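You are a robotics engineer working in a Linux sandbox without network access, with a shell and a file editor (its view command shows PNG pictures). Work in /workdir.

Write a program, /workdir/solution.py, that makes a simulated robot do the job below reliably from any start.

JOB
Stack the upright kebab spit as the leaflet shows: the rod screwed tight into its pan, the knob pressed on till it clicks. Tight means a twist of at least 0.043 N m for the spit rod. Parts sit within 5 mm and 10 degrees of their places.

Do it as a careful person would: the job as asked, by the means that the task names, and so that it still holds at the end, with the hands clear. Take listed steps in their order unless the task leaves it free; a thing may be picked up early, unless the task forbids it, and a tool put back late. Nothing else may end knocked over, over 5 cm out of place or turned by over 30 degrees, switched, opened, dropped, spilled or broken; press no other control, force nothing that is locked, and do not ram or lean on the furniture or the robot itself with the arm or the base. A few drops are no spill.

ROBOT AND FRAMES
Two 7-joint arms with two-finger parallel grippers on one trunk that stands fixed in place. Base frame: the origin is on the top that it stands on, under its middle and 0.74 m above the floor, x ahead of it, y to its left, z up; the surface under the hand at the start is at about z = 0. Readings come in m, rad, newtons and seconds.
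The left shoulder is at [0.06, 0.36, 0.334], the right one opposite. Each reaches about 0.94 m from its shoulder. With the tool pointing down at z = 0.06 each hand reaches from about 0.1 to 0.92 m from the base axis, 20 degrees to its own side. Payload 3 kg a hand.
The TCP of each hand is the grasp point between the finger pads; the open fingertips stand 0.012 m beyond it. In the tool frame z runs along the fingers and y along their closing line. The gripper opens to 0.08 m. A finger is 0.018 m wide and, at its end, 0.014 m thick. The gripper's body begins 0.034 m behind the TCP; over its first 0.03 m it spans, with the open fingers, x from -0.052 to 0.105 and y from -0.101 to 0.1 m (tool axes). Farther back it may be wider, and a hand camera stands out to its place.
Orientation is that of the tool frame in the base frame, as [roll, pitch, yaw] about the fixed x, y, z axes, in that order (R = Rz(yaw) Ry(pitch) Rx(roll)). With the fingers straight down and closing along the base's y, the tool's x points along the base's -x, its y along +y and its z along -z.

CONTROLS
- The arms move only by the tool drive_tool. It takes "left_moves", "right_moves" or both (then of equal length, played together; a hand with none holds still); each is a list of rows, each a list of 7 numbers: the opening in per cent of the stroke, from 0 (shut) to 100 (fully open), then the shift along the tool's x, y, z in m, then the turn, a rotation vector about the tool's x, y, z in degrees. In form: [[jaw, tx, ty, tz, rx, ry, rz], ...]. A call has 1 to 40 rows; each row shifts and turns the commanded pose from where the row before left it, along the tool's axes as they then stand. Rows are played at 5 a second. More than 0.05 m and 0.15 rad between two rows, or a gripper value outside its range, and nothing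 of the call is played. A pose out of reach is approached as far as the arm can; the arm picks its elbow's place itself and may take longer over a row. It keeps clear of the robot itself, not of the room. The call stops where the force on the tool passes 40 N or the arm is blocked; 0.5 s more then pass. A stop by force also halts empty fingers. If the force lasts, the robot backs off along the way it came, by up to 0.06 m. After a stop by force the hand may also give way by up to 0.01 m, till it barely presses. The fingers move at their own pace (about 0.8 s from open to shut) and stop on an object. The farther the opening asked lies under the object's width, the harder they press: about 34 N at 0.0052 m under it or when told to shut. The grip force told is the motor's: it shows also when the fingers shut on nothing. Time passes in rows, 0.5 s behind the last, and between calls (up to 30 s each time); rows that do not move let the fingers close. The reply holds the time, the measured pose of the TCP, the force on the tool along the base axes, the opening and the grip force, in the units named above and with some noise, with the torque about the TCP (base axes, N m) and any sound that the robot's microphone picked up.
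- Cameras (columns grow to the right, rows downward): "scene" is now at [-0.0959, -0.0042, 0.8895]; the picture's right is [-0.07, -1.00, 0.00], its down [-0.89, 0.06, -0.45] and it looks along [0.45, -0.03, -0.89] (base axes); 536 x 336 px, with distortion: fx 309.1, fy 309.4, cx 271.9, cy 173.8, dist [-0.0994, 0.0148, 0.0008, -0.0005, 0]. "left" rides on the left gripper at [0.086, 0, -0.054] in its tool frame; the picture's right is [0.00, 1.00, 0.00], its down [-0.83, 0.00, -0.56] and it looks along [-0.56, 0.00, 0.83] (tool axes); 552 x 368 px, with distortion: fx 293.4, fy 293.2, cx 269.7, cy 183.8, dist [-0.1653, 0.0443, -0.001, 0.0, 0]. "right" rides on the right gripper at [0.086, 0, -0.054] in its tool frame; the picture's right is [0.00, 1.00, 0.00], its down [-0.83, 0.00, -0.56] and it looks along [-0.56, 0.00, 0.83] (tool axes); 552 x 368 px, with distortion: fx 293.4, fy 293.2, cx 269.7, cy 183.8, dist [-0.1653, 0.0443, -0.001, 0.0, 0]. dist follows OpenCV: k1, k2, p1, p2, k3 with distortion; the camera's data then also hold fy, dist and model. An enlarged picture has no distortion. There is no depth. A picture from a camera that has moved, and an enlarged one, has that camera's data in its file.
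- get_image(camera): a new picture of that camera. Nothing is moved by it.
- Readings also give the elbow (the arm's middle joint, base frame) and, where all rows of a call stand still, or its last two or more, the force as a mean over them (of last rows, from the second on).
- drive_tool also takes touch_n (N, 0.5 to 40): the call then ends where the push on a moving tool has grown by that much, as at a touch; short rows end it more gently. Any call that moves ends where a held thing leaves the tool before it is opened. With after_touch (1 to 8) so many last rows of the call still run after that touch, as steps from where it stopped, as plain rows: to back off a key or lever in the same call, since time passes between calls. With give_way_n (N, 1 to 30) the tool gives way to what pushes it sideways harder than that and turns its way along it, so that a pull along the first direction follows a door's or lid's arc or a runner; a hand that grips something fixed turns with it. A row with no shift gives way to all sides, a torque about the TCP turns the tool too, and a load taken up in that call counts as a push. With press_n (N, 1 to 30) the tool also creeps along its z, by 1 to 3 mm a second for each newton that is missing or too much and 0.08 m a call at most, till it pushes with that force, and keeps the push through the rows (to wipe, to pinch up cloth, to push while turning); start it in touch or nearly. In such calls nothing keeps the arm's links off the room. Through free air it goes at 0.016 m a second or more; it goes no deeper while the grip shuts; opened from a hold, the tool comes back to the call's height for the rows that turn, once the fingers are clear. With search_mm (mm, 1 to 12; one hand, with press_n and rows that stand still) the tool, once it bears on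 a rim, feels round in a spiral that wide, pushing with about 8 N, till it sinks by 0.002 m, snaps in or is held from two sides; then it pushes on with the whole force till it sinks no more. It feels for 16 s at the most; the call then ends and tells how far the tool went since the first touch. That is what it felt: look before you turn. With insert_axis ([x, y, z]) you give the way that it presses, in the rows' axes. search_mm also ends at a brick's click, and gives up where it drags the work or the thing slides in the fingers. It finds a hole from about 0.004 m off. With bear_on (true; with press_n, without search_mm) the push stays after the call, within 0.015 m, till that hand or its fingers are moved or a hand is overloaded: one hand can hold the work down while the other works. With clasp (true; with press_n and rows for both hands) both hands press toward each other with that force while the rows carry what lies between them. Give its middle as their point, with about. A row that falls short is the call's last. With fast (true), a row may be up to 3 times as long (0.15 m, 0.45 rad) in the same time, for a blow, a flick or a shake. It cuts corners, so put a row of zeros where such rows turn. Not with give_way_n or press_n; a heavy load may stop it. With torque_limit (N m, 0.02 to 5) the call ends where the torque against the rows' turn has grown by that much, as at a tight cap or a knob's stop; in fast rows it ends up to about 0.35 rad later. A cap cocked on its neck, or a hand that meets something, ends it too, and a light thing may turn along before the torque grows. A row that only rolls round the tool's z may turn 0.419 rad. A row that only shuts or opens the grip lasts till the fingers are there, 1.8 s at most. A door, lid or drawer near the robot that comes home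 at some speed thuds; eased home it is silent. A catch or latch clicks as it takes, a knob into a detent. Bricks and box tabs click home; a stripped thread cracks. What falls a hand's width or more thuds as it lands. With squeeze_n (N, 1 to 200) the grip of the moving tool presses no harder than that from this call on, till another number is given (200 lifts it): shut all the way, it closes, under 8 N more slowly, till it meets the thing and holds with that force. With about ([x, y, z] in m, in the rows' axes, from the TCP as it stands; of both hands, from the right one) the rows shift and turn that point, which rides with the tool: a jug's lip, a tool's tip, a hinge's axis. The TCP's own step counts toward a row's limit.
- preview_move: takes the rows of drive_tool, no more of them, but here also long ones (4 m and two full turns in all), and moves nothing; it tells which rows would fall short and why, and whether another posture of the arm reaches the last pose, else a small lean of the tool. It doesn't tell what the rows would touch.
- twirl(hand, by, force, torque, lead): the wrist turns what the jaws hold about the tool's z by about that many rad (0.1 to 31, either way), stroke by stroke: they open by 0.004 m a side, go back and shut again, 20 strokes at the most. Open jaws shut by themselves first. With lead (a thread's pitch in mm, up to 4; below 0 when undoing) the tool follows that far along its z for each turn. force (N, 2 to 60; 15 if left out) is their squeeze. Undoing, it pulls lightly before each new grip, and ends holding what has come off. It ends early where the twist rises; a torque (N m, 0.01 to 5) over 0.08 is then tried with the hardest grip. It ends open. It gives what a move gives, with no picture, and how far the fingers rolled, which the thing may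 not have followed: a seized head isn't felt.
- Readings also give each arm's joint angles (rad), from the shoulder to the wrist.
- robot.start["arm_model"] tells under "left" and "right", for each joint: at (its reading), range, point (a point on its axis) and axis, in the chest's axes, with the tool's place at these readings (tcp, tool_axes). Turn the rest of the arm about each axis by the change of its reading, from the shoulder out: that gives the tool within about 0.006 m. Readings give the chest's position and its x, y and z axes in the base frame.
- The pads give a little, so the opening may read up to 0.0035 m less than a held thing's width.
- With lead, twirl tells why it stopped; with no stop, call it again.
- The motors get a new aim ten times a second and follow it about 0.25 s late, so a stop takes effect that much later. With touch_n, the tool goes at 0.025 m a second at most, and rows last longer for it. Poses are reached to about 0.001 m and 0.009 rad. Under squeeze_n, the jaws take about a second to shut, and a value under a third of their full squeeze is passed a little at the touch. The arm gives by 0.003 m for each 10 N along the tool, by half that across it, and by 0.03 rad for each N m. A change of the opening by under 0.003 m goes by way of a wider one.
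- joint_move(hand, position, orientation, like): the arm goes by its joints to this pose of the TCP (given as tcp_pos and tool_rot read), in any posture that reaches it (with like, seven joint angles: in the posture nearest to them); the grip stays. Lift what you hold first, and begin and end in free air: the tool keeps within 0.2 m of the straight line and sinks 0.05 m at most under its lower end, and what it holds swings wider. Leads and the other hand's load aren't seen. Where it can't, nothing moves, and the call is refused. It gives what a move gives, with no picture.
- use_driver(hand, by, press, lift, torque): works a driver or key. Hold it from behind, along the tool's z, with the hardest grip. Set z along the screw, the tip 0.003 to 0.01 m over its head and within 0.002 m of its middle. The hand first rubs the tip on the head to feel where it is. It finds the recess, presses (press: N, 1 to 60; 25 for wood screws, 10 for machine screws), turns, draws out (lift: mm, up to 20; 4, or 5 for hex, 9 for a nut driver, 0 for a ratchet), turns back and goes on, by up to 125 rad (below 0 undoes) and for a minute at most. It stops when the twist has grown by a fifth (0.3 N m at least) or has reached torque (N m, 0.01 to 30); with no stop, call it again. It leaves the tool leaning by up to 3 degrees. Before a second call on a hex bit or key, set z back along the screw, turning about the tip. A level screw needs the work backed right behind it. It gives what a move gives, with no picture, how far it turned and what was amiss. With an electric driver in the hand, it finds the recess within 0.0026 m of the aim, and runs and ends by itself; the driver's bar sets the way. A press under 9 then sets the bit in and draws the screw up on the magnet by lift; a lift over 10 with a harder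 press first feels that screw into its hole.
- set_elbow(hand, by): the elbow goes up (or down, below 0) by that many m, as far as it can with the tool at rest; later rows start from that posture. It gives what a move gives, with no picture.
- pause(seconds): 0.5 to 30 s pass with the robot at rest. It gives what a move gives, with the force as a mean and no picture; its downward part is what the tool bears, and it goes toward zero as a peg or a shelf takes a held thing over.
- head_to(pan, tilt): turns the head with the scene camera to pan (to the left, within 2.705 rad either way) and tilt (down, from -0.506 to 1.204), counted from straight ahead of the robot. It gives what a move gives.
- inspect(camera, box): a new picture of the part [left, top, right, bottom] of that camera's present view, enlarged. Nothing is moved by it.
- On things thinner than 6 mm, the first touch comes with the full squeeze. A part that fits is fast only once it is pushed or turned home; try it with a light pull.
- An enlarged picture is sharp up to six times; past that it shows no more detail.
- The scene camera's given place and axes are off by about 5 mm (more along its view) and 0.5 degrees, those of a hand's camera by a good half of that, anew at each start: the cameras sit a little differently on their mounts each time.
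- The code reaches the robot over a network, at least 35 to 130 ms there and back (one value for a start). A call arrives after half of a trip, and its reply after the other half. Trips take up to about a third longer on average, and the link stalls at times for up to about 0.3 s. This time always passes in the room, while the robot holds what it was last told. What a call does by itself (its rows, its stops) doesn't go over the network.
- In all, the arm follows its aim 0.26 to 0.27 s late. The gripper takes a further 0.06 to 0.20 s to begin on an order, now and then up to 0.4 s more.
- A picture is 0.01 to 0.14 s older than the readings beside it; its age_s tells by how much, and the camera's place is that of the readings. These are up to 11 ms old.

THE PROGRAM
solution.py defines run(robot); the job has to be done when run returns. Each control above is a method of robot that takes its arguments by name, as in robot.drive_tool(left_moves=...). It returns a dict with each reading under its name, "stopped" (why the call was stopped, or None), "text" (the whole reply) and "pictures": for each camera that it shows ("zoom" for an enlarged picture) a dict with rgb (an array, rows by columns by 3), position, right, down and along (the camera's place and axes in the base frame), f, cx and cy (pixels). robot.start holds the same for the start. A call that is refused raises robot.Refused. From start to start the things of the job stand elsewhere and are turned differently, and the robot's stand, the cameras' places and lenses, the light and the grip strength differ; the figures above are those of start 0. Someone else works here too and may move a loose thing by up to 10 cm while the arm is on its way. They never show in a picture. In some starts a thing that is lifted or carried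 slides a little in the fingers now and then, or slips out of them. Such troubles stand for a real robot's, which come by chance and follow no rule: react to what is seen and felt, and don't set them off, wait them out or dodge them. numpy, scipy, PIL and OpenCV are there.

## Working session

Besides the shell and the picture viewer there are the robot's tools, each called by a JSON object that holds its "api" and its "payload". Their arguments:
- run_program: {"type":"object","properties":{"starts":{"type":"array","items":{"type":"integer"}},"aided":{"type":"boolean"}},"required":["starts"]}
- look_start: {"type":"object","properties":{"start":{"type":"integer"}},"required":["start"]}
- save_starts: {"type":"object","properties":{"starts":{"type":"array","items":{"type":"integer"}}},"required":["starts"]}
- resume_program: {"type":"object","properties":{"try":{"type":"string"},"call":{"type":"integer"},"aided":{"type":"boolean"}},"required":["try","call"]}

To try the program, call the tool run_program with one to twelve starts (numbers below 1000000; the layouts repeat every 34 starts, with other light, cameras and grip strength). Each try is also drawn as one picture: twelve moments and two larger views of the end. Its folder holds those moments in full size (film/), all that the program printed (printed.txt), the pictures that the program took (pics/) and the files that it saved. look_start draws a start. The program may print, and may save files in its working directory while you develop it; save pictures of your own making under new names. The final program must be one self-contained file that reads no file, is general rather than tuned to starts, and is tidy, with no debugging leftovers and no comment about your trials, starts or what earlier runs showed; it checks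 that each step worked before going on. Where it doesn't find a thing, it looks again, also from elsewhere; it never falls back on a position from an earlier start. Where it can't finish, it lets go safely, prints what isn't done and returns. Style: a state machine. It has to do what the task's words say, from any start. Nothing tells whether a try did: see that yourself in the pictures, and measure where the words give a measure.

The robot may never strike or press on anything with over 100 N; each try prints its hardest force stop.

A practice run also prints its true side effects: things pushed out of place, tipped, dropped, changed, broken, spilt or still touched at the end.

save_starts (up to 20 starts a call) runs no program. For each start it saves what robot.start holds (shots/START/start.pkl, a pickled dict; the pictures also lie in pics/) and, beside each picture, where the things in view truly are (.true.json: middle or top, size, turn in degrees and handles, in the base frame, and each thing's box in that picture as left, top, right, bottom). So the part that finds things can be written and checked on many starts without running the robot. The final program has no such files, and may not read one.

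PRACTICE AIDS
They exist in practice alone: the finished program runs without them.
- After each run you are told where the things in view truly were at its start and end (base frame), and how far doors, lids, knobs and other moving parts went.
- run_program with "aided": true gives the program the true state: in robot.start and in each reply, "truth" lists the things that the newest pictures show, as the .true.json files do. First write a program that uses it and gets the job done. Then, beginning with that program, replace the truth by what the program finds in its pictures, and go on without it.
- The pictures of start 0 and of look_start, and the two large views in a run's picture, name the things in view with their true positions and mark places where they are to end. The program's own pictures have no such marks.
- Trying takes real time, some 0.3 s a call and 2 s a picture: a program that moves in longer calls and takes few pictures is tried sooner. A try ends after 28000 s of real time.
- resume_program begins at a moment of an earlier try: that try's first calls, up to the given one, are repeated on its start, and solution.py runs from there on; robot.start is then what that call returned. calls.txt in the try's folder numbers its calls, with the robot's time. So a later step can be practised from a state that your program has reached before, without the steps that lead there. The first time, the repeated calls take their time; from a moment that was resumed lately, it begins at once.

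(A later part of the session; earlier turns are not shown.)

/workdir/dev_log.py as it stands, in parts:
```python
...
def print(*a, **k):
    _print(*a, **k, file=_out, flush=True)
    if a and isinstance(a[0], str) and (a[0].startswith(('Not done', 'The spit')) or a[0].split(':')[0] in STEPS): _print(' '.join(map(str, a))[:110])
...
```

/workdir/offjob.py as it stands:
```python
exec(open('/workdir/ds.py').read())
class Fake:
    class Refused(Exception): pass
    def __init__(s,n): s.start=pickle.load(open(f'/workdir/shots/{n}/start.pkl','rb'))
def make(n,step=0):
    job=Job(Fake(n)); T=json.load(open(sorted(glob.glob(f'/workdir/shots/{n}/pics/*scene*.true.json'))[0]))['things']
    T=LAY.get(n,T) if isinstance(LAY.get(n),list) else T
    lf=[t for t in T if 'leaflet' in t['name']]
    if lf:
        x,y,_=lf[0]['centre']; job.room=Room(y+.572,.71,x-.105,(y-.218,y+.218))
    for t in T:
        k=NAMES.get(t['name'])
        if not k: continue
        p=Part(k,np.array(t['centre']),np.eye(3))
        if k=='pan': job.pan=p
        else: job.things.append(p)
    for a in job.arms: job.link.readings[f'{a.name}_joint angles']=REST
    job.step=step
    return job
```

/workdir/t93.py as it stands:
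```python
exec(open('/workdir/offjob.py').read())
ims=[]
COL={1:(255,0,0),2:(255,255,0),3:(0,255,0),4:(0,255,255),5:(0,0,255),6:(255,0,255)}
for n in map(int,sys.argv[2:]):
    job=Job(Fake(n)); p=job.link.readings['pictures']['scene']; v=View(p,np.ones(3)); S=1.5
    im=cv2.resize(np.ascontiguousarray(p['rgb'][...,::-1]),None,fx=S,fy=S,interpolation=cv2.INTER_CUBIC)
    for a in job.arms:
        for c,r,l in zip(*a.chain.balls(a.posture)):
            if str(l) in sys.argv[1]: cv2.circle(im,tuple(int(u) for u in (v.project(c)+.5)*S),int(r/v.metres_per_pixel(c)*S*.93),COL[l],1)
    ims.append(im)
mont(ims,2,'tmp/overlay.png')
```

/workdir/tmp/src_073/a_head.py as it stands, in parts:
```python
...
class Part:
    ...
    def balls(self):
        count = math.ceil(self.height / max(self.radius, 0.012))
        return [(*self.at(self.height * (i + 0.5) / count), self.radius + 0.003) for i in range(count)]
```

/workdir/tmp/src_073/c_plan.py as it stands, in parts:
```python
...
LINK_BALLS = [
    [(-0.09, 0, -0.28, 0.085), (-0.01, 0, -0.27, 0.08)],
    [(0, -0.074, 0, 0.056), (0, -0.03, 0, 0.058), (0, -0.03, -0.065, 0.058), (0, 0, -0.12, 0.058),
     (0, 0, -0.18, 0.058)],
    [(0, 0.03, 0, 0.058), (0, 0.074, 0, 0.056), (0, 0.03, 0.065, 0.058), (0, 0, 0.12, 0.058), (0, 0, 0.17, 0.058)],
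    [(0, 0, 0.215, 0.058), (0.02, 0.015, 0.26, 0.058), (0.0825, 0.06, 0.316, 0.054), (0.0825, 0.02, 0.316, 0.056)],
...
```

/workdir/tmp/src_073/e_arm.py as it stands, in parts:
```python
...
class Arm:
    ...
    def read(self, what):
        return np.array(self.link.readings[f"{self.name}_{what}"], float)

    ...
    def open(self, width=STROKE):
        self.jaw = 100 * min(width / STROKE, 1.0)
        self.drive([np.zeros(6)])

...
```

View /workdir/tmp/overlay.png

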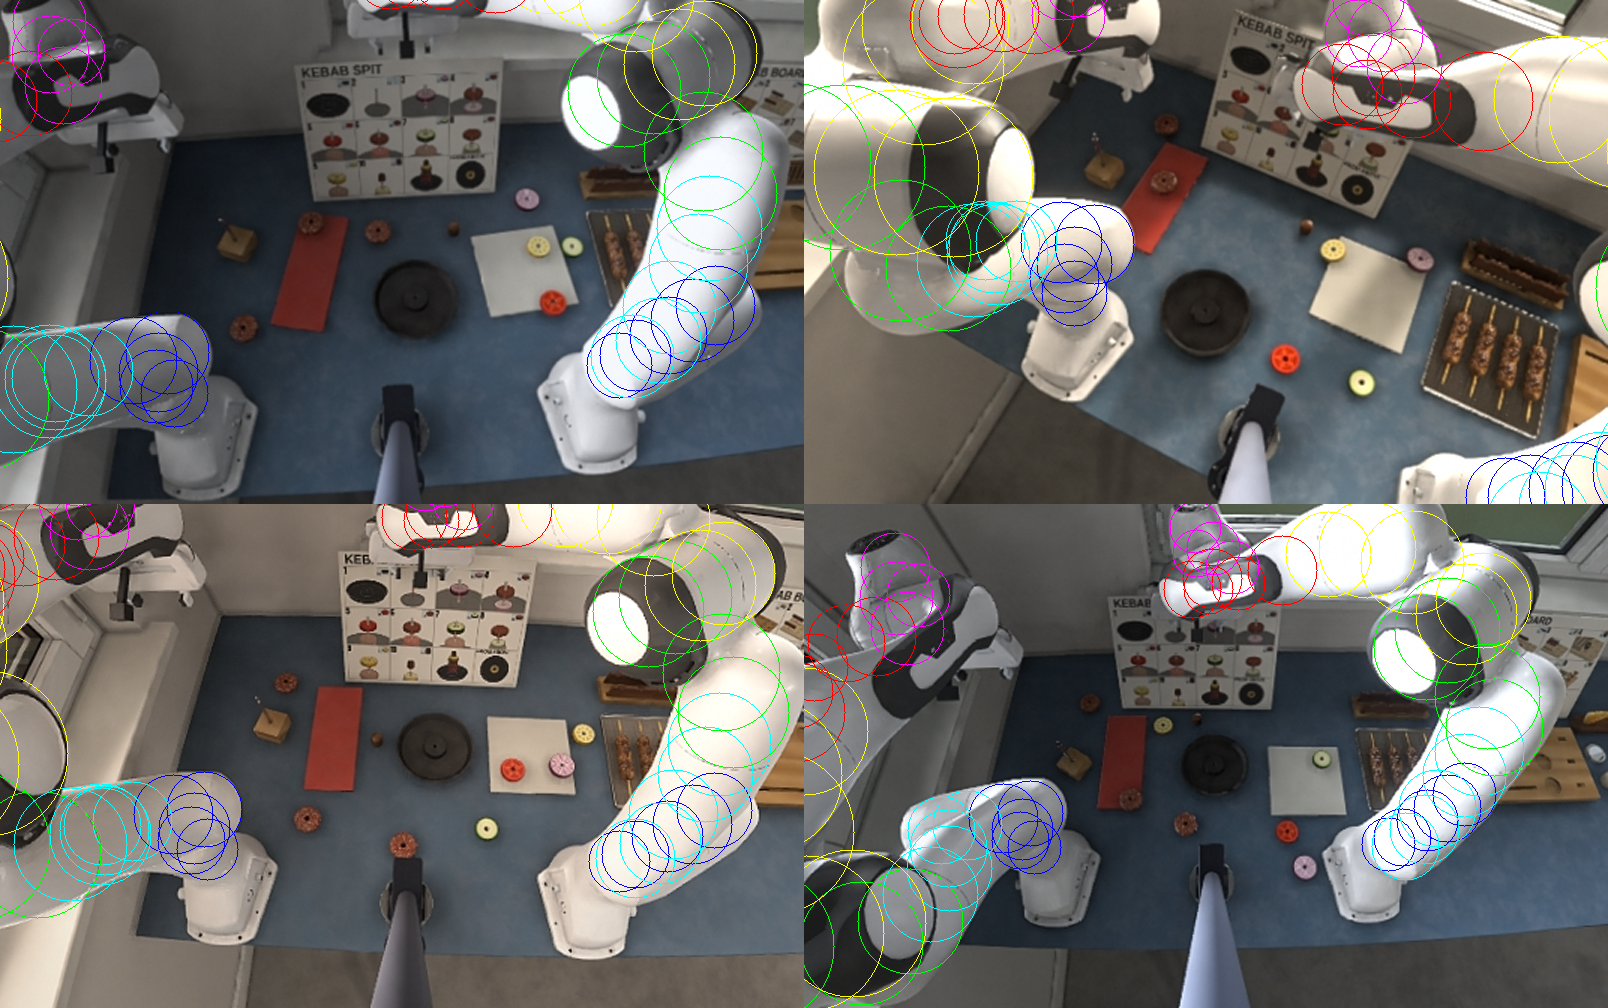

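```bash
cd /workdir && cat src/e_arm.py src/a_head.py
```

```text
# ---------------------------------------------------------------- the robot

class Link:
    """Calls the robot, and keeps its latest readings and the last sound that it heard."""

    def __init__(self, robot):
        self.robot, self.readings, self.sound = robot, dict(robot.start), None

    def call(self, control, **arguments):
        try:
            reply = getattr(self.robot, control)(**arguments)
        except self.robot.Refused as refusal:
            raise Retry(f"{control} was refused: {refusal}") from None
        self.readings.update(reply)
        self.sound = ([self.sound] + re.findall(r"\w+", str(reply.get("heard") or "")))[-1]
        return reply


class Arm:
    """One arm with its gripper and its camera."""

    def __init__(self, link, name):
        self.link, self.name = link, name
        self.chain = Chain(link.readings["arm_model"][name], link.readings["chest position"])
        picture = link.readings["pictures"][name]
        self.lens = View(picture, white_balance(picture), self.pose)
        self.mount_error, self.calibrated = np.zeros(6), False
        self.jaw = 100.0

    def read(self, what):
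        return np.array(self.link.readings[f"{self.name}_{what}"], float)

    @property
    def pose(self):
        return self.read("tcp_pos"), Rotation.from_euler("xyz", self.read("tool_rot")).as_matrix()

    @property
    def posture(self):
        return self.read("joint angles")

    def camera(self):
        """The camera's place and line of sight in the tool's axes."""
        position, rotation = self.lens.tool
        return rotation.T @ (self.lens.position - position), rotation.T @ self.lens.axes[2]

    def drive(self, steps, **options):
        rows = [[self.jaw, *map(float, step)] for step in steps]
        return self.link.call("drive_tool", **{f"{self.name}_moves": rows}, **options)

    def move(self, position, rotation=None, step=0.015, **options):
        """Moves the tool along a straight line. Tells whether something stopped it."""
        start, frame = self.pose
        spin = Rotation.from_matrix(frame.T @ (frame if rotation is None else rotation)).as_rotvec()
        count = min(38, 1 + int(max(np.linalg.norm(position - start) / step, np.linalg.norm(spin) / 0.08)))
        frames = frame @ Rotation.from_rotvec(np.outer(np.arange(count) / count, spin)).as_matrix()
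        steps = [[*(f.T @ (position - start) / count), *np.degrees(spin / count)] for f in frames]
        return self.drive(steps + [np.zeros(6)] * 2, **options)["stopped"]

    def shift(self, offset, **options):
        return self.move(self.pose[0] + offset, **options)

    def go(self, q, splits=3):
        """Moves by the joints. Where the robot refuses, goes by halves, and drives the last short stretch."""
        position, rotation = self.chain.pose(q)
        try:
            return self.link.call("joint_move", hand=self.name, position=position.tolist(), like=q.tolist(),
                                  orientation=Rotation.from_matrix(rotation).as_euler("xyz").tolist())["stopped"]
        except Retry:
            if np.abs(q - self.posture).max() < 0.4:
                return self.move(position, rotation)
            if not splits:
                raise
        return self.go((q + self.posture) / 2, splits - 1) or self.go(q, splits - 1)

    def open(self, width=STROKE):
        self.jaw = 100 * min(width / STROKE, 1.0)
        self.drive([np.zeros(6)])

    def shut(self, force):
        self.jaw = 0.0
        self.drive([np.zeros(6)], squeeze_n=force)

    def holds(self, part):
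        return self.jaw == 0 and 1.7 * part.radius - 0.002 < self.read("width") < 2 * part.radius + 0.003

    def look(self, point=None, radius=None):
        """A picture from the hand camera: enlarged round a point, or else the whole view."""
        if point is None:
            picture = self.link.call("get_image", camera=self.name)["pictures"][self.name]
            return View(picture, self.lens.gains, self.pose, self.mount_error)
        (position, rotation), (first_position, first_rotation) = self.pose, self.lens.tool
        point = first_position + first_rotation @ rotation.T @ (point - position)
        half = self.lens.size * min(radius / abs(self.lens.metres_per_pixel(point)) / self.lens.size[1], 0.5)
        middle = np.clip(self.lens.project(point), half, self.lens.size - half)
        box = [int(v) for v in (*(middle - half), *(middle + half))]
        picture = self.link.call("inspect", camera=self.name, box=box)["pictures"]["zoom"]
        return View(picture, self.lens.gains, self.pose, self.mount_error)
"""Stack the kebab spit: screw the rod into its pan, thread the slices on it, click the knob on."""
import contextlib
import itertools
import math
import re
from dataclasses import dataclass

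import cv2
import numpy as np
from scipy.ndimage import gaussian_filter1d, uniform_filter1d
from scipy.optimize import least_squares
from scipy.spatial.transform import Rotation

UP = np.array([0.0, 0.0, 1.0])

# The leaflet's steps after the pan, and each thing's radius and height.
STEPS = ("rod", "onion", "patty", "tomato", "patty", "zucchini", "patty", "lemon", "knob")
SHAPES = {"onion": (0.028, 0.014), "patty": (0.028, 0.018), "tomato": (0.027, 0.012), "zucchini": (0.024, 0.013),
          "lemon": (0.025, 0.012), "knob": (0.013, 0.03), "rod": (0.004, 0.138), "pan": (0.088, 0.02),
          "holder": (0.036, 0.04)}
SLICES = ("onion", "patty", "tomato", "zucchini", "lemon")
BOARD_TOP = 0.008
HUB_TOP = 0.02
ROD_FOOT_IN_HOLDER, ROD_FOOT_LOOSE, ROD_FOOT_TIGHT = 0.006, 0.015, 0.009
SPIT_SHOULDER = 0.13
SPIT_TOP = ROD_FOOT_TIGHT + SHAPES["rod"][1]
KNOB_FOOT_HOME = 0.13


class Retry(Exception):
    """A step did not work. The state machine goes on from the state given, or else from its recovery."""

    def __init__(self, reason, state=None):
        super().__init__(reason)
        self.state = state


# ---------------------------------------------------------------- geometry

def turn(axis, angle):
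    """Rotation matrices about x, y or z for an array of angles."""
    angle = np.asarray(angle, float)
    i = "xyz".index(axis)
    j, k = (i + 1) % 3, (i + 2) % 3
    m = np.zeros(angle.shape + (3, 3))
    m[..., i, i] = 1
    m[..., j, j] = m[..., k, k] = np.cos(angle)
    m[..., k, j] = np.sin(angle)
    m[..., j, k] = -np.sin(angle)
    return m


def apply(m, v):
    return np.einsum("...ij,...j->...i", m, v)


def transposed(m):
    return np.swapaxes(m, -1, -2)


def unit(v):
    return v / (np.linalg.norm(v, axis=-1, keepdims=True) + 1e-12)


def angle_between(a, b):
    return math.acos(float(np.clip(unit(a) @ unit(b), -1, 1)))


def swing(a, b):
    """The smallest rotation that takes direction a to direction b."""
    return Rotation.from_rotvec(unit(np.cross(a, b)) * angle_between(a, b)).as_matrix()


def pointing_down(yaw, lean=0.0):
    """Tool rotation with the hand camera looking towards yaw and the fingers leaning that way too."""
    return turn("z", yaw) @ np.diag([-1.0, 1.0, -1.0]) @ turn("y", -np.asarray(lean))


@dataclass(eq=False)
class Part:
    """A thing: its middle and its axes, of which z runs from its foot to its top."""
    kind: str
    centre: np.ndarray
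    frame: np.ndarray

    @classmethod
    def standing(cls, kind, place, foot=0.0, yaw=0.0):
        return cls(kind, np.array([place[0], place[1], foot + SHAPES[kind][1] / 2]), turn("z", yaw))

    @property
    def axis(self):
        return self.frame[:, 2]

    @property
    def radius(self):
        return SHAPES[self.kind][0]

    @property
    def height(self):
        return SHAPES[self.kind][1]

    @property
    def fallen(self):
        return bool(self.axis[2] < 0.5)

    @property
    def fallen_rod(self):
        return self.kind == "rod" and self.fallen

    @property
    def standing_rod(self):
        return self.kind == "rod" and not self.fallen

    @property
    def heading(self):
        """The direction that the top leans to, seen from above."""
        return math.atan2(self.axis[1], self.axis[0])

    def at(self, height):
        """The point on the axis that far above the foot."""
        return self.centre + self.axis * (height - self.height / 2)

    def abreast(self, point):
        """The point on the axis that is nearest to this one."""
        return self.centre + self.axis * ((point - self.centre) @ self.axis)

    def place(self, points):
        """Where points lie that are given in the thing's own axes, from the middle of its foot."""
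        return self.at(0) + points @ self.frame.T

    def distance(self, other):
        """How far the other thing is, seen from above."""
        return math.dist(self.centre[:2], other.centre[:2])

    def moved(self, change):
        return Part(self.kind, self.centre + change[:3], Rotation.from_rotvec(change[3:6]).as_matrix() @ self.frame)

    def swung(self, pivot, axis):
        """The thing turned about the pivot till it has that axis."""
        spin = swing(self.axis, axis)
        return Part(self.kind, pivot + spin @ (self.centre - pivot), spin @ self.frame)

    def into(self, position, rotation):
        return Part(self.kind, rotation.T @ (self.centre - position), rotation.T @ self.frame)

    def out_of(self, position, rotation):
        return Part(self.kind, position + rotation @ self.centre, rotation @ self.frame)

    def post(self):
        """An upright cylinder (x, y, radius, top) round the thing."""
        level = math.hypot(*self.axis[:2])
        return (*self.centre[:2], self.radius + level * self.height / 2,
                self.centre[2] + abs(self.axis[2]) * self.height / 2 + level * self.radius)

    def balls(self):
        count = math.ceil(self.height / max(self.radius, 0.012))
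        return [(*self.at(self.height * (i + 0.5) / count), self.radius + 0.003) for i in range(count)]
```

```bash
cd /workdir && cat > t94.py <<'EOF'
exec(open('/workdir/offjob.py').read())
np.set_printoptions(precision=3,suppress=True)
s=Fake(0).start
for h in ('left','right'):
    m=s['arm_model'][h]; print(h); 
    for k in m: print(' ',k,np.array(m[k]).round(3).tolist())
EOF
python3 t94.py; cat t90.py; python3 - <<'EOF'
import re
s=open('/workdir/t93.py').read()
s=s.replace("for c,r,l in zip(*a.chain.balls(a.posture)):","LB=[list(g) for g in LINK_BALLS]\n        if a.name=='left': LINK_BALLS[:7]=[[(x,-y,z,r) for x,y,z,r in g] for g in LB[:7]]\n        B=a.chain.balls(a.posture); LINK_BALLS[:]=LB\n        for c,r,l in zip(*B):")
open('/workdir/t95.py','w').write(s.replace('overlay.png','overlay2.png'))
EOF
python3 t95.py 56 0 27 29 5
```

```text
left
  at [-0.186, -0.386, 0.019, 2.577, 0.009, 0.95, -0.174]
  range [[-2.862, 2.862], [-1.728, 1.728], [-2.862, 2.862], [0.105, 3.037], [-2.862, 2.862], [-0.576, 3.124], [-3.648, 2.077]]
  point [[0.06, 0.36, 0.0], [0.06, 0.36, 0.0], [-0.057, 0.338, 0.293], [0.019, 0.351, 0.324], [0.374, 0.412, 0.168], [0.374, 0.412, 0.168], [0.46, 0.427, 0.061]]
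  axis [[0.0, 0.0, -1.0], [-0.185, 0.983, 0.0], [0.37, 0.07, -0.926], [-0.168, 0.986, 0.007], [-0.801, -0.14, 0.582], [-0.173, 0.985, 0.0], [0.0, 0.0, 1.0]]
__name__='x'; exec(open('/workdir/t89.py').read())
D=[]
for f in sorted(glob.glob('runs/*/moves.pkl')):
    for m in pickle.load(open(f,'rb')):
        if m['control']!='joint_move': continue
        h=m['args']['hand']; i=h=='right'; D.append((h,np.array(m['args']['like']),m['before'][i],m['before'][1-i],bool(m.get('refused')),f[5:18],m['t']))
def show(d):
    h,q=d[:2]; o,r=C[h].frames(q); s=C[h].shoulder; fl=o[7]-r[7][:,2]*.1
    print('REF' if d[4] else 'ok ',d[5][-4:],d[6],h[0],'q4 %.2f q5 %.2f q6 %.2f'%tuple(q[3:6]),'elb',o[4].round(2),'wr',o[5].round(3),'fl',fl.round(3),'tcp',o[7].round(3),'| wr-sh %.3f wr-ax %.3f fl-ax %.3f'%(np.linalg.norm(o[5]-s),np.linalg.norm((o[5]-s)[:2]),np.linalg.norm((fl-s)[:2])))
if len(sys.argv)>1:
  seen=set()
  for d in sorted(D,key=lambda d:(d[4],d[1][3])):
    k=tuple(d[1].round(1))+(d[4],)
    if k in seen or d[1][3]<2.84: continue
    seen.add(k); show(d)Traceback (most recent call last):
  File "/workdir/t94.py", line 6, in <module>
    for k in m: print(' ',k,np.array(m[k]).round(3).tolist())
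                            ~~~~~~~~~~~~~~~~~~~~^^^
numpy._core._exceptions._UFuncOutputCastingError: Cannot cast ufunc 'multiply' output from dtype('float64') to dtype('bool') with casting rule 'same_kind'
```

View /workdir/tmp/overlay2.png

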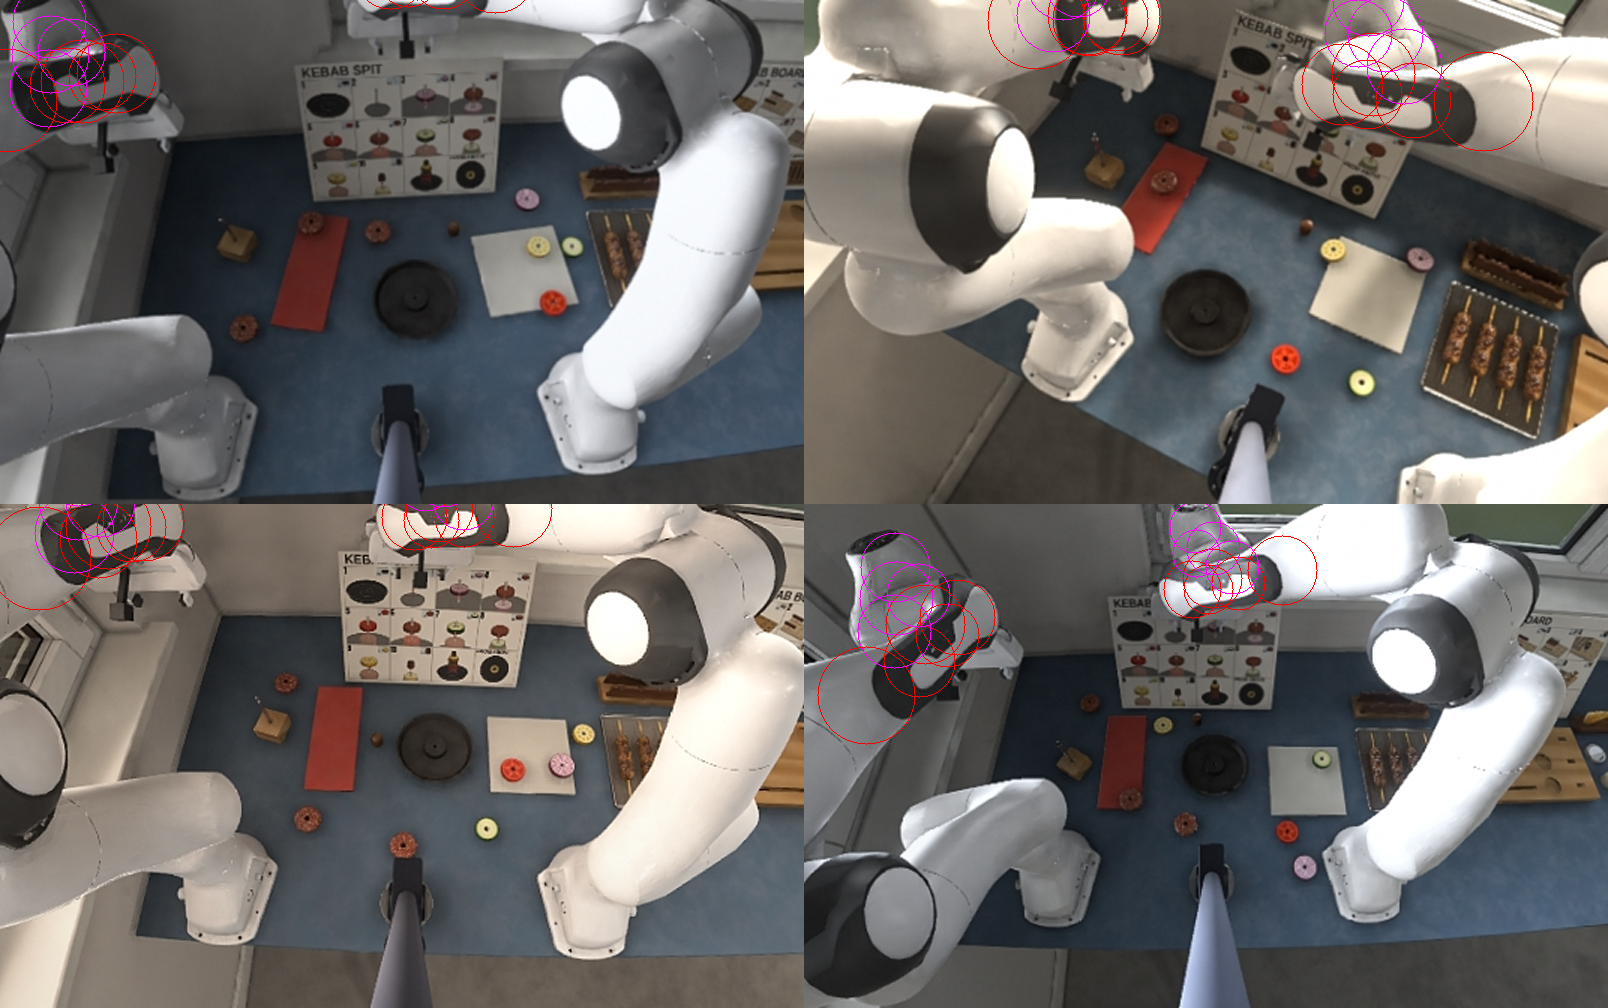

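```bash
cd /workdir && cat > t94.py <<'EOF'
exec(open('/workdir/offjob.py').read())
s=Fake(0).start
for h in ('left','right'):
    m=s['arm_model'][h]; print(h); 
    for k in m: print(' ',k,m[k])
EOF
python3 t94.py; cat src/f_job.py
```

```text
left
  at [-0.18605, -0.38572, 0.01885, 2.57715, 0.00873, 0.94998, -0.17366]
  range [[-2.86234, 2.86234], [-1.72788, 1.72788], [-2.86234, 2.86234], [0.10472, 3.03687], [-2.86234, 2.86234], [-0.57596, 3.12414], [-3.64774, 2.07694]]
  point [[0.06, 0.36, 0.0], [0.06, 0.36, 0.0], [-0.0568, 0.338, 0.2928], [0.0186, 0.3506, 0.3239], [0.3736, 0.4122, 0.1676], [0.3736, 0.4122, 0.1676], [0.4603, 0.4274, 0.0606]]
  axis [[0.0, 0.0, -1.0], [-0.185, 0.9827, 0.0], [0.3697, 0.0696, -0.9265], [-0.1678, 0.9858, 0.0071], [-0.8012, -0.1405, 0.5817], [-0.1728, 0.985, 0.0], [0.0, 0.0, 1.0]]
  slides [False, False, False, False, False, False, False]
  tcp [0.4603, 0.4274, -0.0394]
  tool_axes [[-1.0, 0.0, 0.0], [0.0, 1.0, 0.0], [0.0, 0.0, -1.0]]
right
  at [0.40125, 0.40195, 0.09774, 1.57813, -0.04171, 1.16344, 0.50789]
  range [[-2.86234, 2.86234], [-1.72788, 1.72788], [-2.86234, 2.86234], [0.10472, 3.03687], [-2.86234, 2.86234], [-0.57596, 3.12414], [-3.64774, 2.07694]]
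  point [[0.06, -0.36, 0.0], [0.06, -0.36, 0.0], [0.1738, -0.3117, 0.2908], [0.2402, -0.2748, 0.2587], [0.5785, -0.0904, 0.1823], [0.5785, -0.0904, 0.1823], [0.6554, -0.0477, 0.0753]]
  axis [[0.0, 0.0, 1.0], [-0.3906, 0.9206, 0.0], [0.3602, 0.1528, 0.9203], [-0.4714, 0.8811, 0.0382], [0.8023, 0.4465, -0.3961], [-0.4863, 0.8738, 0.0], [0.0001, 0.0, -1.0]]
  slides [False, False, False, False, False, False, False]
  tcp [0.6554, -0.0477, -0.0247]
  tool_axes [[-1.0, 0.0001, -0.0001], [0.0001, 1.0, 0.0], [0.0001, 0.0, -1.0]]


# ---------------------------------------------------------------- the job

# How far above its foot each thing is pinched, and how hard.
PINCH = dict.fromkeys(SLICES, 0.01) | {"knob": 0.014, "rod": 0.107}
SQUEEZE = dict.fromkeys(SLICES, 15) | {"knob": 200, "rod": 200}
PAD = 0.005    # the pinch lies this far beyond the TCP
PLAY = 0.016   # the fingers open this much wider than the thing
HOVER = 0.07
PUSH = 0.045   # a thing that no hand can take is pushed this far aside
DETOUR = 100   # the cost of a grasp after which the thing has to be laid down and taken anew
# The tool's turns that are tried: about the thing's axis, and away from it (degrees).
YAWS = np.radians(np.arange(0, 360, 10))
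LEANS = (0, -9, 9, -18, 18, -27, 27, -38, 38)
FALLEN_LEANS = (56, 64, 72, 90, -81, -90, -105, -117, -128)
# The places off the usual one where a pinch is tried: across a thing, or along a fallen rod.
SHARES = (0, -0.4, 0.4, 0.7, 1)
ROD_SHARES = (0, 0.5, 1, 1.5, 2, 2.5, 3)
# The side steps that feel for a hole.
NUDGES = 0.0013 * np.array([(0, 0), (-1, 0), (1, 0), (0, 1), (0, -1), (-2, 0), (2, 0),
                            (1.2, 1.4), (-1.2, -1.4), (1.2, -1.4), (-1.2, 1.4)])
LOOSE_KINDS = SLICES + ("knob", "holder")
SEARCH_PLACES = [(0.25, 0.45), (0.5, 0.42), (0.45, 0.15), (0.17, 0.12), (0.17, -0.14), (0.48, -0.2), (0.3, -0.38)]
TIGHT_TORQUE = 1.5 * 0.043
THREAD_TURNS = 6
# A step is tried again where it fails or where its pictures make no sense, up to so many times.
TROUBLES = (Retry, ValueError, IndexError, cv2.error)
TROUBLES_PER_STEP = 16


def grid(*ranges):
    return [a.ravel() for a in np.meshgrid(*ranges)]


@dataclass
class Grasp:
    """The tool's pose for taking, leaving or pushing a part, and the posture to start from."""
    part: Part
    position: np.ndarray
    rotation: np.ndarray
    above: np.ndarray
    cost: float


class Job:
    """The state machine. Each state is a method that returns the next one."""

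    def __init__(self, robot):
        self.link = Link(robot)
        self.arms = [Arm(self.link, "left"), Arm(self.link, "right")]
        self.arm = self.eye = self.arms[0]   # the arm that works and the one that watches, mostly the same
        self.scene_gains = white_balance(robot.start["pictures"]["scene"])
        self.random = np.random.default_rng(0)
        self.room, self.table, self.pan = Room(), None, None
        self.things, self.rejected = [], []
        self.step = self.troubles = 0
        self.part = None          # the thing that is to be taken next
        self.views = []           # the pictures of it so far
        self.held = None          # the thing in the fingers, in the tool's axes
        self.last_grasp = None
        self.way_out = None       # where the hand came down from
        self.released = False     # this step's thing has left the fingers and may be on the spit
        self.turned = 0.0
        self.clicked = self.second_try = False

    def run(self):
        state = self.withdraw
        while state:
            try:
                state = state()
            except TROUBLES as trouble:
                print(f"{self.kind}: {trouble}")
                self.troubles += 1
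                again = getattr(trouble, "state", None) or self.recover
                state = again if self.troubles <= TROUBLES_PER_STEP else self.give_up

    # ---- what stands where

    @property
    def kind(self):
        return STEPS[min(self.step, len(STEPS) - 1)]

    @property
    def stack_top(self):
        return HUB_TOP + sum(SHAPES[kind][1] for kind in STEPS[:self.step] if kind in SLICES)

    def spit_posts(self):
        if self.pan is None or not (self.step or self.released):
            return []
        stack = self.stack_top + 0.018 * self.released * (self.kind in SLICES)
        return [(*self.pan.centre[:2], 0.03, stack), (*self.pan.centre[:2], 0.013, SPIT_TOP + 0.015)]

    def hides(self, eye, points):
        """Which points the leaflet, a wall or the spit hides from the eye."""
        hidden = self.room.hides(eye, points)
        for x, y, radius, top in self.spit_posts():
            for height in np.arange(points[..., 2].max(), min(top + 0.005, eye[2]), 0.01):
                rays = points + (eye - points) * (height - points[..., 2:]) / (eye[2] - points[..., 2:])
                hidden |= np.linalg.norm(rays[..., :2] - (x, y), axis=-1) < radius + 0.008
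        return hidden

    def see(self, views, area=WORK_AREA, least=0.4):
        """(score, thing) for what lies on the table. The rod is in its holder unless it was taken and has fallen."""
        found = find_things(views, self.hides, LOOSE_KINDS, area, least)
        if self.kind != "rod":
            return found
        if self.last_grasp:
            corner = np.maximum(area[0], (0.04, self.room.far_right))
            score, rod = Map(views, corner, area[1], 0.014, self.hides).find_rod()
            if score > 0.7 and self.promising(rod):
                return found + [(score, rod)]
        return found + [(score, Part.standing("rod", thing.centre, ROD_FOOT_IN_HOLDER))
                        for score, thing in found if thing.kind == "holder"]

    def promising(self, thing):
        """Whether it is of the kind wanted and has not already proved to be something else."""
        return thing.kind == self.kind and all(thing.distance(other) > 0.04 for other in self.rejected)

    def note(self, found):
        """Takes what was found as the things on the table, each once; what lies far from the leaflet comes last."""
        self.things = []
        for _, thing in sorted(found, key=lambda f: 3 * max(self.room.far_right - f[1].centre[1], 0) - f[0]):
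            rivals = [other for other in self.things if (other.kind == "rod") == (thing.kind == "rod")]
            if all(thing.distance(other) > 0.03 for other in rivals):
                self.things.append(thing)

    def replace_part(self, part):
        self.things = [thing for thing in self.things if thing is not self.part] + [part] * (part is not None)
        self.part = part

    def ground(self, part, points):
        """How high the ground is under points round a part. What does not show the table's colour counts as a board."""
        heights = np.zeros(points.shape[:-1])
        if self.views:
            flat = (points * [1, 1, 0]).reshape(len(points), -1, 3)
            pixels = [view.project(flat) for view in self.views]
            table = [paint("table", view.sample(p)) * view.inside(p) for view, p in zip(self.views, pixels)]
            heights = BOARD_TOP * (np.max(table, 0) < 0.5).reshape(heights.shape)
        for x, y, radius, top in [thing.post() for thing in self.things if thing is not part]:
            heights = np.maximum(heights, top * (np.linalg.norm(points[..., :2] - (x, y), axis=-1) < radius + 0.003))
        from_pan = np.linalg.norm(points[..., :2] - self.pan.centre[:2], axis=-1)
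        return np.maximum(heights, HUB_TOP * ((from_pan < 0.032) | (np.abs(from_pan - 0.081) < 0.01)))

    # ---- moving about

    def other(self, arm):
        return self.arms[arm is self.arms[0]]

    def planner(self, arm, without=None, spit=True, other_rests=False):
        other = self.other(arm)
        posts = [thing.post() for thing in self.things + [self.pan] if thing and thing is not without]
        return Planner(arm.chain, self.room, posts + self.spit_posts() * spit,
                       other.chain.balls(REST if other_rests else other.posture, self.load(other))[:2])

    def load(self, arm):
        """Balls round the arm's fingers and what they hold."""
        return FINGER_BALLS + (self.held.balls() if self.held and arm is self.arm else [])

    def variety(self):
        """Extra costs by the tool's yaw, so that a new try comes from a new side."""
        return 2 * min(self.troubles, 2) * (1 + np.cos(YAWS - self.random.uniform(0, 2 * np.pi)))

    def travel(self, arm, goal):
        if np.abs(arm.posture - goal).max() < 0.03:
            return
        legs = self.planner(arm).path(arm.posture, goal, self.load(arm))
        if legs is None:
            raise Retry(f"there is no clear path for the {arm.name} arm")
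        for leg in legs:
            stopped = arm.go(leg)
            if stopped:
                raise Retry(stopped)

    def take_over(self, arm):
        """Makes this arm the working one and sends the other one to rest."""
        self.travel(self.other(arm), REST)
        self.arm = self.eye = arm

    def park(self):
        self.travel(self.eye, REST)
        self.travel(self.arm, REST)
        self.take_over(self.arm)

    def rise(self):
        """Goes back up the way that the hand came down."""
        place, self.way_out = self.way_out, None
        stopped = place is not None and self.arm.move(place)
        if stopped:
            raise Retry(stopped)

    def view_posture(self, point, distance, not_from=()):
        """A posture for the watching arm to look at a point from another side than the places given, or None."""
        yaws, leans = grid(YAWS, np.radians([0, -15, -30, 15]))
        rotations = pointing_down(yaws, leans)
        place, gaze = self.eye.camera()
        positions = point - rotations @ (place + distance * gaze)
        costs = np.maximum(-3 * leans, 9 * leans) + np.resize(self.variety(), len(yaws))
        for place in not_from:
            costs += 12 * np.maximum(0.75 - np.linalg.norm(rotations @ gaze - unit(point - place), axis=1), 0)
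        for _, _, q in self.planner(self.eye).postures(positions, rotations, costs, self.eye.posture, FINGER_BALLS):
            return q
        return None

    def face(self, point, distance, not_from=()):
        q = self.view_posture(point, distance, not_from)
        if q is None:
            raise Retry("there is no posture to look from")
        self.travel(self.eye, q)

    # ---- measuring

    def measure_pan(self):
        view = self.eye.look(self.pan.centre, 0.11)
        bare = ("silhouette", "line") if self.step == 0 else ("silhouette",)
        pan = fit_pan(view, self.pan, bare)
        if pan is None:
            raise Retry("the pan is not where it was")
        self.pan = pan

    def measure_part(self):
        """Takes one more picture of the part and fits it to all of them."""
        self.views.append(self.arm.look(self.part.centre, 0.08 if self.kind == "rod" else 0.055))
        part, support = fit_loose(self.views, self.part)
        if support.mean() < 0.53 or support.min() < 0.3:
            self.rejected.append(self.part)
            raise Retry("it is not where it seemed to be")
        self.replace_part(part)

    def measure_held(self, reach=0.02):
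        part = self.held.out_of(*self.arm.pose)
        if self.kind == "rod":
            part = fit_held_rod(self.eye.look(part.at(0), 0.045), part, self.arm.pose[0], reach)
        else:
            part = fit_held(self.arm.look(part.centre, 0.04), part)
        if part is None:
            raise Retry("it does not show in the fingers as it should")
        self.held = part.into(*self.arm.pose)

    # ---- planning grasps and deliveries

    def delivery_heights(self, held):
        """How low the held thing's foot goes over the pan, and where it hovers before."""
        if held.kind == "rod":
            return ROD_FOOT_LOOSE, HUB_TOP + 0.035
        if held.kind == "knob":
            return KNOB_FOOT_HOME, SPIT_TOP + 0.04
        room_under_palm = (PALM + held.at(0)[2]) / max(-held.axis[2], 0.3)
        return max(self.stack_top + 0.002, SPIT_TOP + 0.004 - room_under_palm), SPIT_TOP + 0.04

    def plan_delivery(self, arm, held):
        """(cost, posture) with the held thing upright over the pan and free to sink to its place, or None."""
        low, high = self.delivery_heights(held)
        rotations = pointing_down(YAWS) @ swing(held.axis, -UP)
        positions = np.append(self.pan.centre[:2], high) - rotations @ held.at(0)
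        planner, drop = self.planner(arm, spit=False, other_rests=True), UP * (high - low)
        costs = self.variety()
        if not any(planner.postures(positions - drop, rotations, costs, arm.posture)):
            return None
        for cost, _, q in planner.postures(positions, rotations, costs, arm.posture, pull=0.1):
            if planner.follow(q, -drop) is not None:
                return cost, q
        for cost, _, q in planner.postures(positions - drop, rotations, costs, arm.posture, pull=0.1):
            above = planner.follow(q, drop)
            if above is not None:
                return cost, above
        return None

    def grasp_poses(self, part, on_spit):
        """Positions and rotations of the tool for pinching the part with the fingertips clear, and their costs."""
        leans = (0,) if on_spit else FALLEN_LEANS if part.fallen else LEANS
        shares = ROD_SHARES if part.fallen_rod else (0,) if on_spit or part.standing_rod else SHARES
        leans, shares, yaws = grid(np.radians(leans), shares, part.heading + YAWS)
        frames = swing(UP, part.axis) @ pointing_down(yaws)
        rotations = frames @ turn("y", -leans)
        aside = 0.028 * frames[..., 2] if part.fallen_rod else 0.62 * part.radius * frames[..., 0]
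        positions = part.at(PINCH[part.kind]) + shares[:, None] * aside - PAD * rotations[..., 2]
        if part.kind == "knob" and not part.fallen:
            positions += 0.01 * (leans > math.radians(20))[:, None] * UP
        across = np.outer((-1, 1), part.radius + np.array([0.005, 0.013, 0.022]))
        tips = positions[:, None] + np.stack(grid((-0.009, 0, 0.009), across, FINGERTIP), -1) @ transposed(rotations)
< truncated lines 298-440 >
...              break
            caught = self.foot_height
            if caught < deep_enough:
                return wide * nudge
            if not nudge.any() and self.kind in SLICES and caught > SPIT_TOP - 0.005:
                wide = 2.5
            heights = [caught + 0.004] + [height for height in heights if height < caught]
            self.arm.shift(UP * 0.004)
        raise Retry("it does not go in")

    def let_go(self):
        self.arm.open(2 * self.held.radius + PLAY)
        self.held, self.released = None, True
        self.way_out = self.arm.pose[0] * [1, 1, 0] + UP * self.way_out[2]
        self.take_over(self.arm)
        self.rise()

    def put_down(self, plan):
        """Takes the held thing to a grasp's place, lowers it till it touches the ground and lets go."""
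        self.travel(self.arm, plan.above)
        self.way_out = self.arm.pose[0]
        if not self.arm.move(plan.position + 0.02 * unit(self.way_out - plan.position), touch_n=4):
            self.arm.move(plan.position - 0.003 * UP, step=0.001, touch_n=3)
        self.let_go()

    def next_step(self):
        self.step, self.troubles, self.released, self.rejected = self.step + 1, 0, False, []
        return self.choose if self.step < len(STEPS) else self.finish

    # ---- states

    def withdraw(self):
        """Draws each hand straight to its own side, clear of the window beside the table."""
        for arm in self.arms[::-1]:
            x, y, z = arm.pose[0]
            if y > arm.chain.shoulder[1]:
                arm.move(np.array([x, max(arm.chain.shoulder[1], y - 0.25), z + 0.05]))
        return self.survey

    def survey(self):
        """Looks over the table with the head's camera."""
        self.park()
        self.link.call("head_to", pan=0.0, tilt=1.15)
        whole = View(self.link.call("get_image", camera="scene")["pictures"]["scene"], self.scene_gains)
        tiles = [View(self.link.call("inspect", camera="scene", box=box)["pictures"]["zoom"], self.scene_gains)
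                 for box in tile_boxes(whole)]
        if self.pan is None:
            self.room = read_room(whole)
        for _, pan in find_things(tiles, self.room.hides, ["pan"])[:1]:
            if self.pan is None or pan.distance(self.pan) > 0.02:
                self.pan = pan
        self.table = Map(tiles, *WORK_AREA, 0.0, self.hides)
        self.note(self.see(tiles))
        return self.choose

    def search(self):
        """Sweeps the table with the hands' cameras for what the head's camera does not show."""
        found, pans = [], []
        for x, y in SEARCH_PLACES:
            self.take_over(self.arms[y < 0])
            q = self.view_posture(np.array([x, y, 0.0]), 0.36)
            if q is not None:
                self.travel(self.eye, q)
                views = [self.eye.look()]
                found += self.see(views)
                pans += [] if self.pan else find_things(views, self.hides, ["pan"])
        self.pan = max(pans, key=lambda f: f[0])[1] if pans else self.pan
        self.note(found)
        rod_fell = any(thing.fallen_rod for thing in self.things)
        self.rejected = [thing for thing in self.rejected if rod_fell and thing.standing_rod]
        if self.pan is None or not any(thing.kind == self.kind for thing in self.things):
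            raise Retry("it is nowhere to be seen")
        return self.choose

    def choose(self):
        """Decides what to do next from what is known."""
        if self.held:
            return self.carry
        if self.released:
            return self.verify
        wanted = [thing for thing in self.things if self.promising(thing)]
        if self.pan is None or not wanted:
            return self.search
        if not all(arm.calibrated for arm in self.arms):
            return self.calibrate
        self.part, self.views = wanted[0], []
        self.take_over(self.best_grasp(self.part)[0])
        return self.examine

    def calibrate(self):
        """Finds how a hand's camera sits on its mount, from four pictures of the pan."""
        self.take_over(next(arm for arm in self.arms[::-1] if not arm.calibrated))
        views = []
        for distance in (0.26, 0.15, 0.21, 0.18):
            self.face(self.pan.at(HUB_TOP), distance, [view.position for view in views])
            views.append(self.arm.look(self.pan.centre, 0.12))
        pan, support = fit(views, self.pan, FLAT, WIDEST, mount_spread=[0.003] * 3 + [0.005] * 3)
        if support.min() < 0.45:
            raise Retry("the pictures of the pan do not agree")
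        self.pan, self.arm.mount_error, self.arm.calibrated = pan, views[0].mount_error, True
        return self.choose

    def examine(self):
        """Looks at the part from two sides, to be sure of its kind and to find its pose."""
        distance = 0.22 if self.kind == "rod" else 0.18
        self.face(self.part.centre, distance)
        self.views = [self.arm.look(self.part.centre, 0.1)]
        area = self.part.centre[:2] + np.array([[-0.16], [0.16]])
        seen = [thing for _, thing in self.see(self.views, area, 0.25)]
        self.things = [next((s for s in seen if s.kind == thing.kind and s.distance(thing) < 0.04), thing)
                       if thing is not self.part else thing for thing in self.things]
        same = [s for s in seen
                if s.kind == self.kind and s.fallen == self.part.fallen and s.distance(self.part) < 0.045]
        if not same:
            self.rejected.append(self.part)
            raise Retry("it is not where it seemed to be")
        self.replace_part(same[0])
        for _ in range(2 if self.part.fallen_rod else 1):
            self.face(self.part.centre, distance, [view.position for view in self.views])
            self.measure_part()
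        return self.grasp

    def grasp(self):
        """Measures the part once more from right above it, takes it and lifts it."""
        arm, plan = self.best_grasp(self.part, loyalty=4)
        if plan is None:
            raise Retry("neither hand can take it", self.push_aside)
        if arm is not self.arm:
            self.take_over(arm)
            self.views = self.views[-1:]
        self.hover(plan)
        self.measure_part()
        if angle_between(self.part.axis, plan.part.axis) > math.radians(8):
            raise Retry("it lies otherwise than it seemed to", self.grasp)
        self.close_on(plan, self.part)
        self.last_grasp = plan
        self.replace_part(None)
        self.rise()
        return self.carry

    def push_aside(self):
        """Pushes the part with the shut fingertips to where there is more room for a hand."""
        plans = [(arm, self.plan_push(arm, self.part.heading + yaw))
                 for arm in self.arms for yaw in YAWS[::9 if self.part.fallen else 3]]
        arm, plan = min(plans, key=lambda choice: choice[1].cost if choice[1] else np.inf)
        if plan is None:
            self.rejected.append(self.part)
            raise Retry("neither hand can push it aside")
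        self.take_over(arm)
        self.hover(plan)
        arm.shut(SQUEEZE[self.kind])
        if arm.move(plan.position, plan.rotation, step=0.002, touch_n=3):
            arm.shift(UP * 0.002)
        start = arm.pose[0]
        arm.shift(plan.part.centre - self.part.centre, step=0.003, touch_n=5)
        arm.move(start, touch_n=5)
        self.rise()
        return self.recover

    def carry(self):
        """Brings the held thing over the pan and measures both; with the other hand's camera if this hand lies flat."""
        self.take_over(self.arm)
        plan = self.plan_delivery(self.arm, self.held)
        if plan is None:
            raise Retry("it cannot be brought over the pan as it is held", self.lay_down)
        self.travel(self.arm, plan[1])
        if not self.arm.holds(self.held):
            raise Retry("it slipped from the fingers")
        position, rotation = self.arm.pose
        self.way_out = position
        if angle_between(rotation[:, 2], -UP) > math.radians(48):
            self.eye = self.other(self.arm)
            behind_hand = position - np.outer((0.05, 0.15), rotation[:, 2])
            self.face(self.pan.at(HUB_TOP), 0.33, [*behind_hand, self.pan.at(0.3)])
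        self.measure_pan()
        self.measure_held()
        return {"rod": self.seat_rod, "knob": self.set_knob}.get(self.kind, self.thread_slice)

    def lay_down(self):
        """Lays the held thing on bare table, or else puts it back, to take it anew."""
        self.views = []
        plan = self.last_grasp
        if not plan.part.standing_rod:
            plan = self.plan_laying() or plan
        self.put_down(plan)
        self.last_grasp, self.released, self.rejected = plan, False, []
        return self.survey

    def seat_rod(self):
        """Feels for the hub's top beside the hole, sights the thread again and sets it into the hole."""
        beside = (0, 0.012)
        if not (self.lower_to(HUB_TOP + 0.008, beside, touch_n=3)
                or self.lower_to(HUB_TOP - 0.012, beside, step=0.002, touch_n=3)):
            raise Retry("it does not meet the pan's hub")
        slid = self.foot_height - HUB_TOP
        self.held.centre -= self.held.axis * slid
        self.arm.shift(UP * 0.004)
        self.measure_held(0.012 + 0.6 * abs(slid))
        view = self.eye.look(self.pan.at(HUB_TOP), 0.03)
        pan, (support,) = fit([view], self.pan, FLAT, NARROW, sorts=("line", "hole"))
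        if support < 0.35:
            raise Retry("the pan's hole is not where it was")
        self.pan = pan
        self.feel_in([HUB_TOP + 0.003, ROD_FOOT_LOOSE - 0.004], HUB_TOP - 0.003)
        self.way_out = self.arm.pose[0] + UP * HOVER
        self.let_go()
        return self.screw_rod

    def screw_rod(self):
        """Takes the rod again from straight above and turns it in till it is tight."""
        self.close_on(*self.hover_on_spit(Part.standing("rod", self.pan.centre, ROD_FOOT_LOOSE)))
        arm, rod, self.held = self.arm, self.held, None
        for _ in range(8):
            reply = self.link.call("twirl", hand=arm.name, by=12, force=15, torque=TIGHT_TORQUE, lead=1.0)
            self.turned += float(reply["fingers rolled"])
            position, rotation = arm.pose
            arm.open(PLAY)
            arm.move(np.append(self.pan.centre[:2], max(position[2], 0.116)), swing(rotation[:, 2], -UP) @ rotation)
            if "twist" in (reply["stopped"] or ""):
                break
        arm.shut(200)
        tight = "torque grew" in (arm.drive([[0, 0, 0, 0, 0, 4]] * 6, torque_limit=TIGHT_TORQUE)["stopped"] or "")
        arm.open(2 * rod.radius + PLAY)
        hub = self.pan.at(HUB_TOP)
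        bared = find_thread(arm.look(hub, 0.03), hub, 0.005) is not None
        if tight and bared and self.turned < 2 * np.pi * (THREAD_TURNS - 1):
            self.link.call("twirl", hand=arm.name, by=-2 * np.pi, force=30)
            self.turned -= 2 * np.pi
            raise Retry("its thread binds before it is home")
        if not tight:
            raise Retry("it does not come tight")
        self.rise()
        return self.next_step()

    def thread_slice(self):
        """Lowers the slice over the spit's tip and shoulder as far as the hand can go, and lets it slide down."""
        aside = self.feel_in([SPIT_TOP + 0.005, SPIT_SHOULDER + 0.006, SPIT_SHOULDER - 0.008], SPIT_SHOULDER - 0.004)
        self.lower_to(self.delivery_heights(self.held)[0], aside, step=0.004, touch_n=6)
        before = self.pan
        self.measure_pan()
        if self.pan.distance(before) > 0.005:
            raise Retry("the pan has been moved")
        self.pan = before
        self.let_go()
        return self.verify

    def set_knob(self):
        """Sets the knob loosely over the spit's tip."""
        aside = self.feel_in([SPIT_TOP + 0.005, KNOB_FOOT_HOME + 0.008], KNOB_FOOT_HOME + 0.011)
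        self.sink_to(KNOB_FOOT_HOME + 0.003, aside)
        self.let_go()
        return self.verify

    def press_knob(self):
        """Presses the knob down with the shut fingertips till it clicks or sits firm at its full depth."""
        plan, knob = self.hover_on_spit(Part.standing("knob", self.pan.centre, KNOB_FOOT_HOME))
        home = knob.at(knob.height + FINGERTIP)
        self.arm.shut(SQUEEZE["knob"])
        self.arm.move(home + 0.012 * UP, plan.rotation, touch_n=3)
        self.link.sound = None
        for force in (4, 8, 14):
            pressed = self.arm.move(home - 0.009 * UP, plan.rotation, step=0.002, touch_n=force)
            if self.link.sound == "snap":
                break
        self.clicked = self.link.sound == "snap" or bool(pressed) and abs(self.arm.pose[0][2] - home[2]) < 0.0025
        self.rise()
        if not self.clicked:
            raise Retry("it does not click")
        return self.verify

    def verify(self):
        """Looks whether this step's thing sits in its place on the spit."""
        home = {"rod": ROD_FOOT_LOOSE, "knob": KNOB_FOOT_HOME}.get(self.kind, self.stack_top)
        self.face(self.pan.at(0.09), 0.22)
        self.measure_pan()
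        view = self.arm.look(self.pan.at((home + SPIT_TOP + 0.015) / 2), 0.07)
        part = fit_on_spit(view, self.kind, self.pan, home)
        if part is None:
            self.released = self.clicked = False
            raise Retry("it is not on the spit")
        if self.kind == "rod":
            return self.screw_rod
        if part.at(0)[2] > home + 0.006:
            self.close_on(*self.hover_on_spit(part))
            self.released = self.clicked = False
            raise Retry("it sits too high", self.set_knob if self.kind == "knob" else self.thread_slice)
        return self.press_knob if self.kind == "knob" and not self.clicked else self.next_step()

    def recover(self):
        """Gets the hand clear and looks over the table again. A held thing first gets a second try without that."""
        if self.held and not self.arm.holds(self.held):
            self.held, self.released = None, True
        if not self.held and self.arm.jaw == 0:
            self.arm.open(2 * SHAPES[self.kind][0] + PLAY)
        if self.way_out is not None and self.arm.pose[0][2] < self.way_out[2] - 0.01:
            self.rise()
        self.way_out = None
        self.second_try = bool(self.held) and not self.second_try
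        return self.carry if self.second_try else self.survey

    def finish(self):
        self.clear_hands()
        print("The spit is stacked.")

    def give_up(self):
        self.clear_hands()
        print("Not done:", ", ".join(STEPS[self.step:]))

    def clear_hands(self):
        """Puts a held thing back where it came from and sends the arms to rest, as far as that works."""
        with contextlib.suppress(*TROUBLES):
            self.recover()
            if self.held:
                self.put_down(self.last_grasp)
            self.park()


def run(robot):
    Job(robot).run()
```

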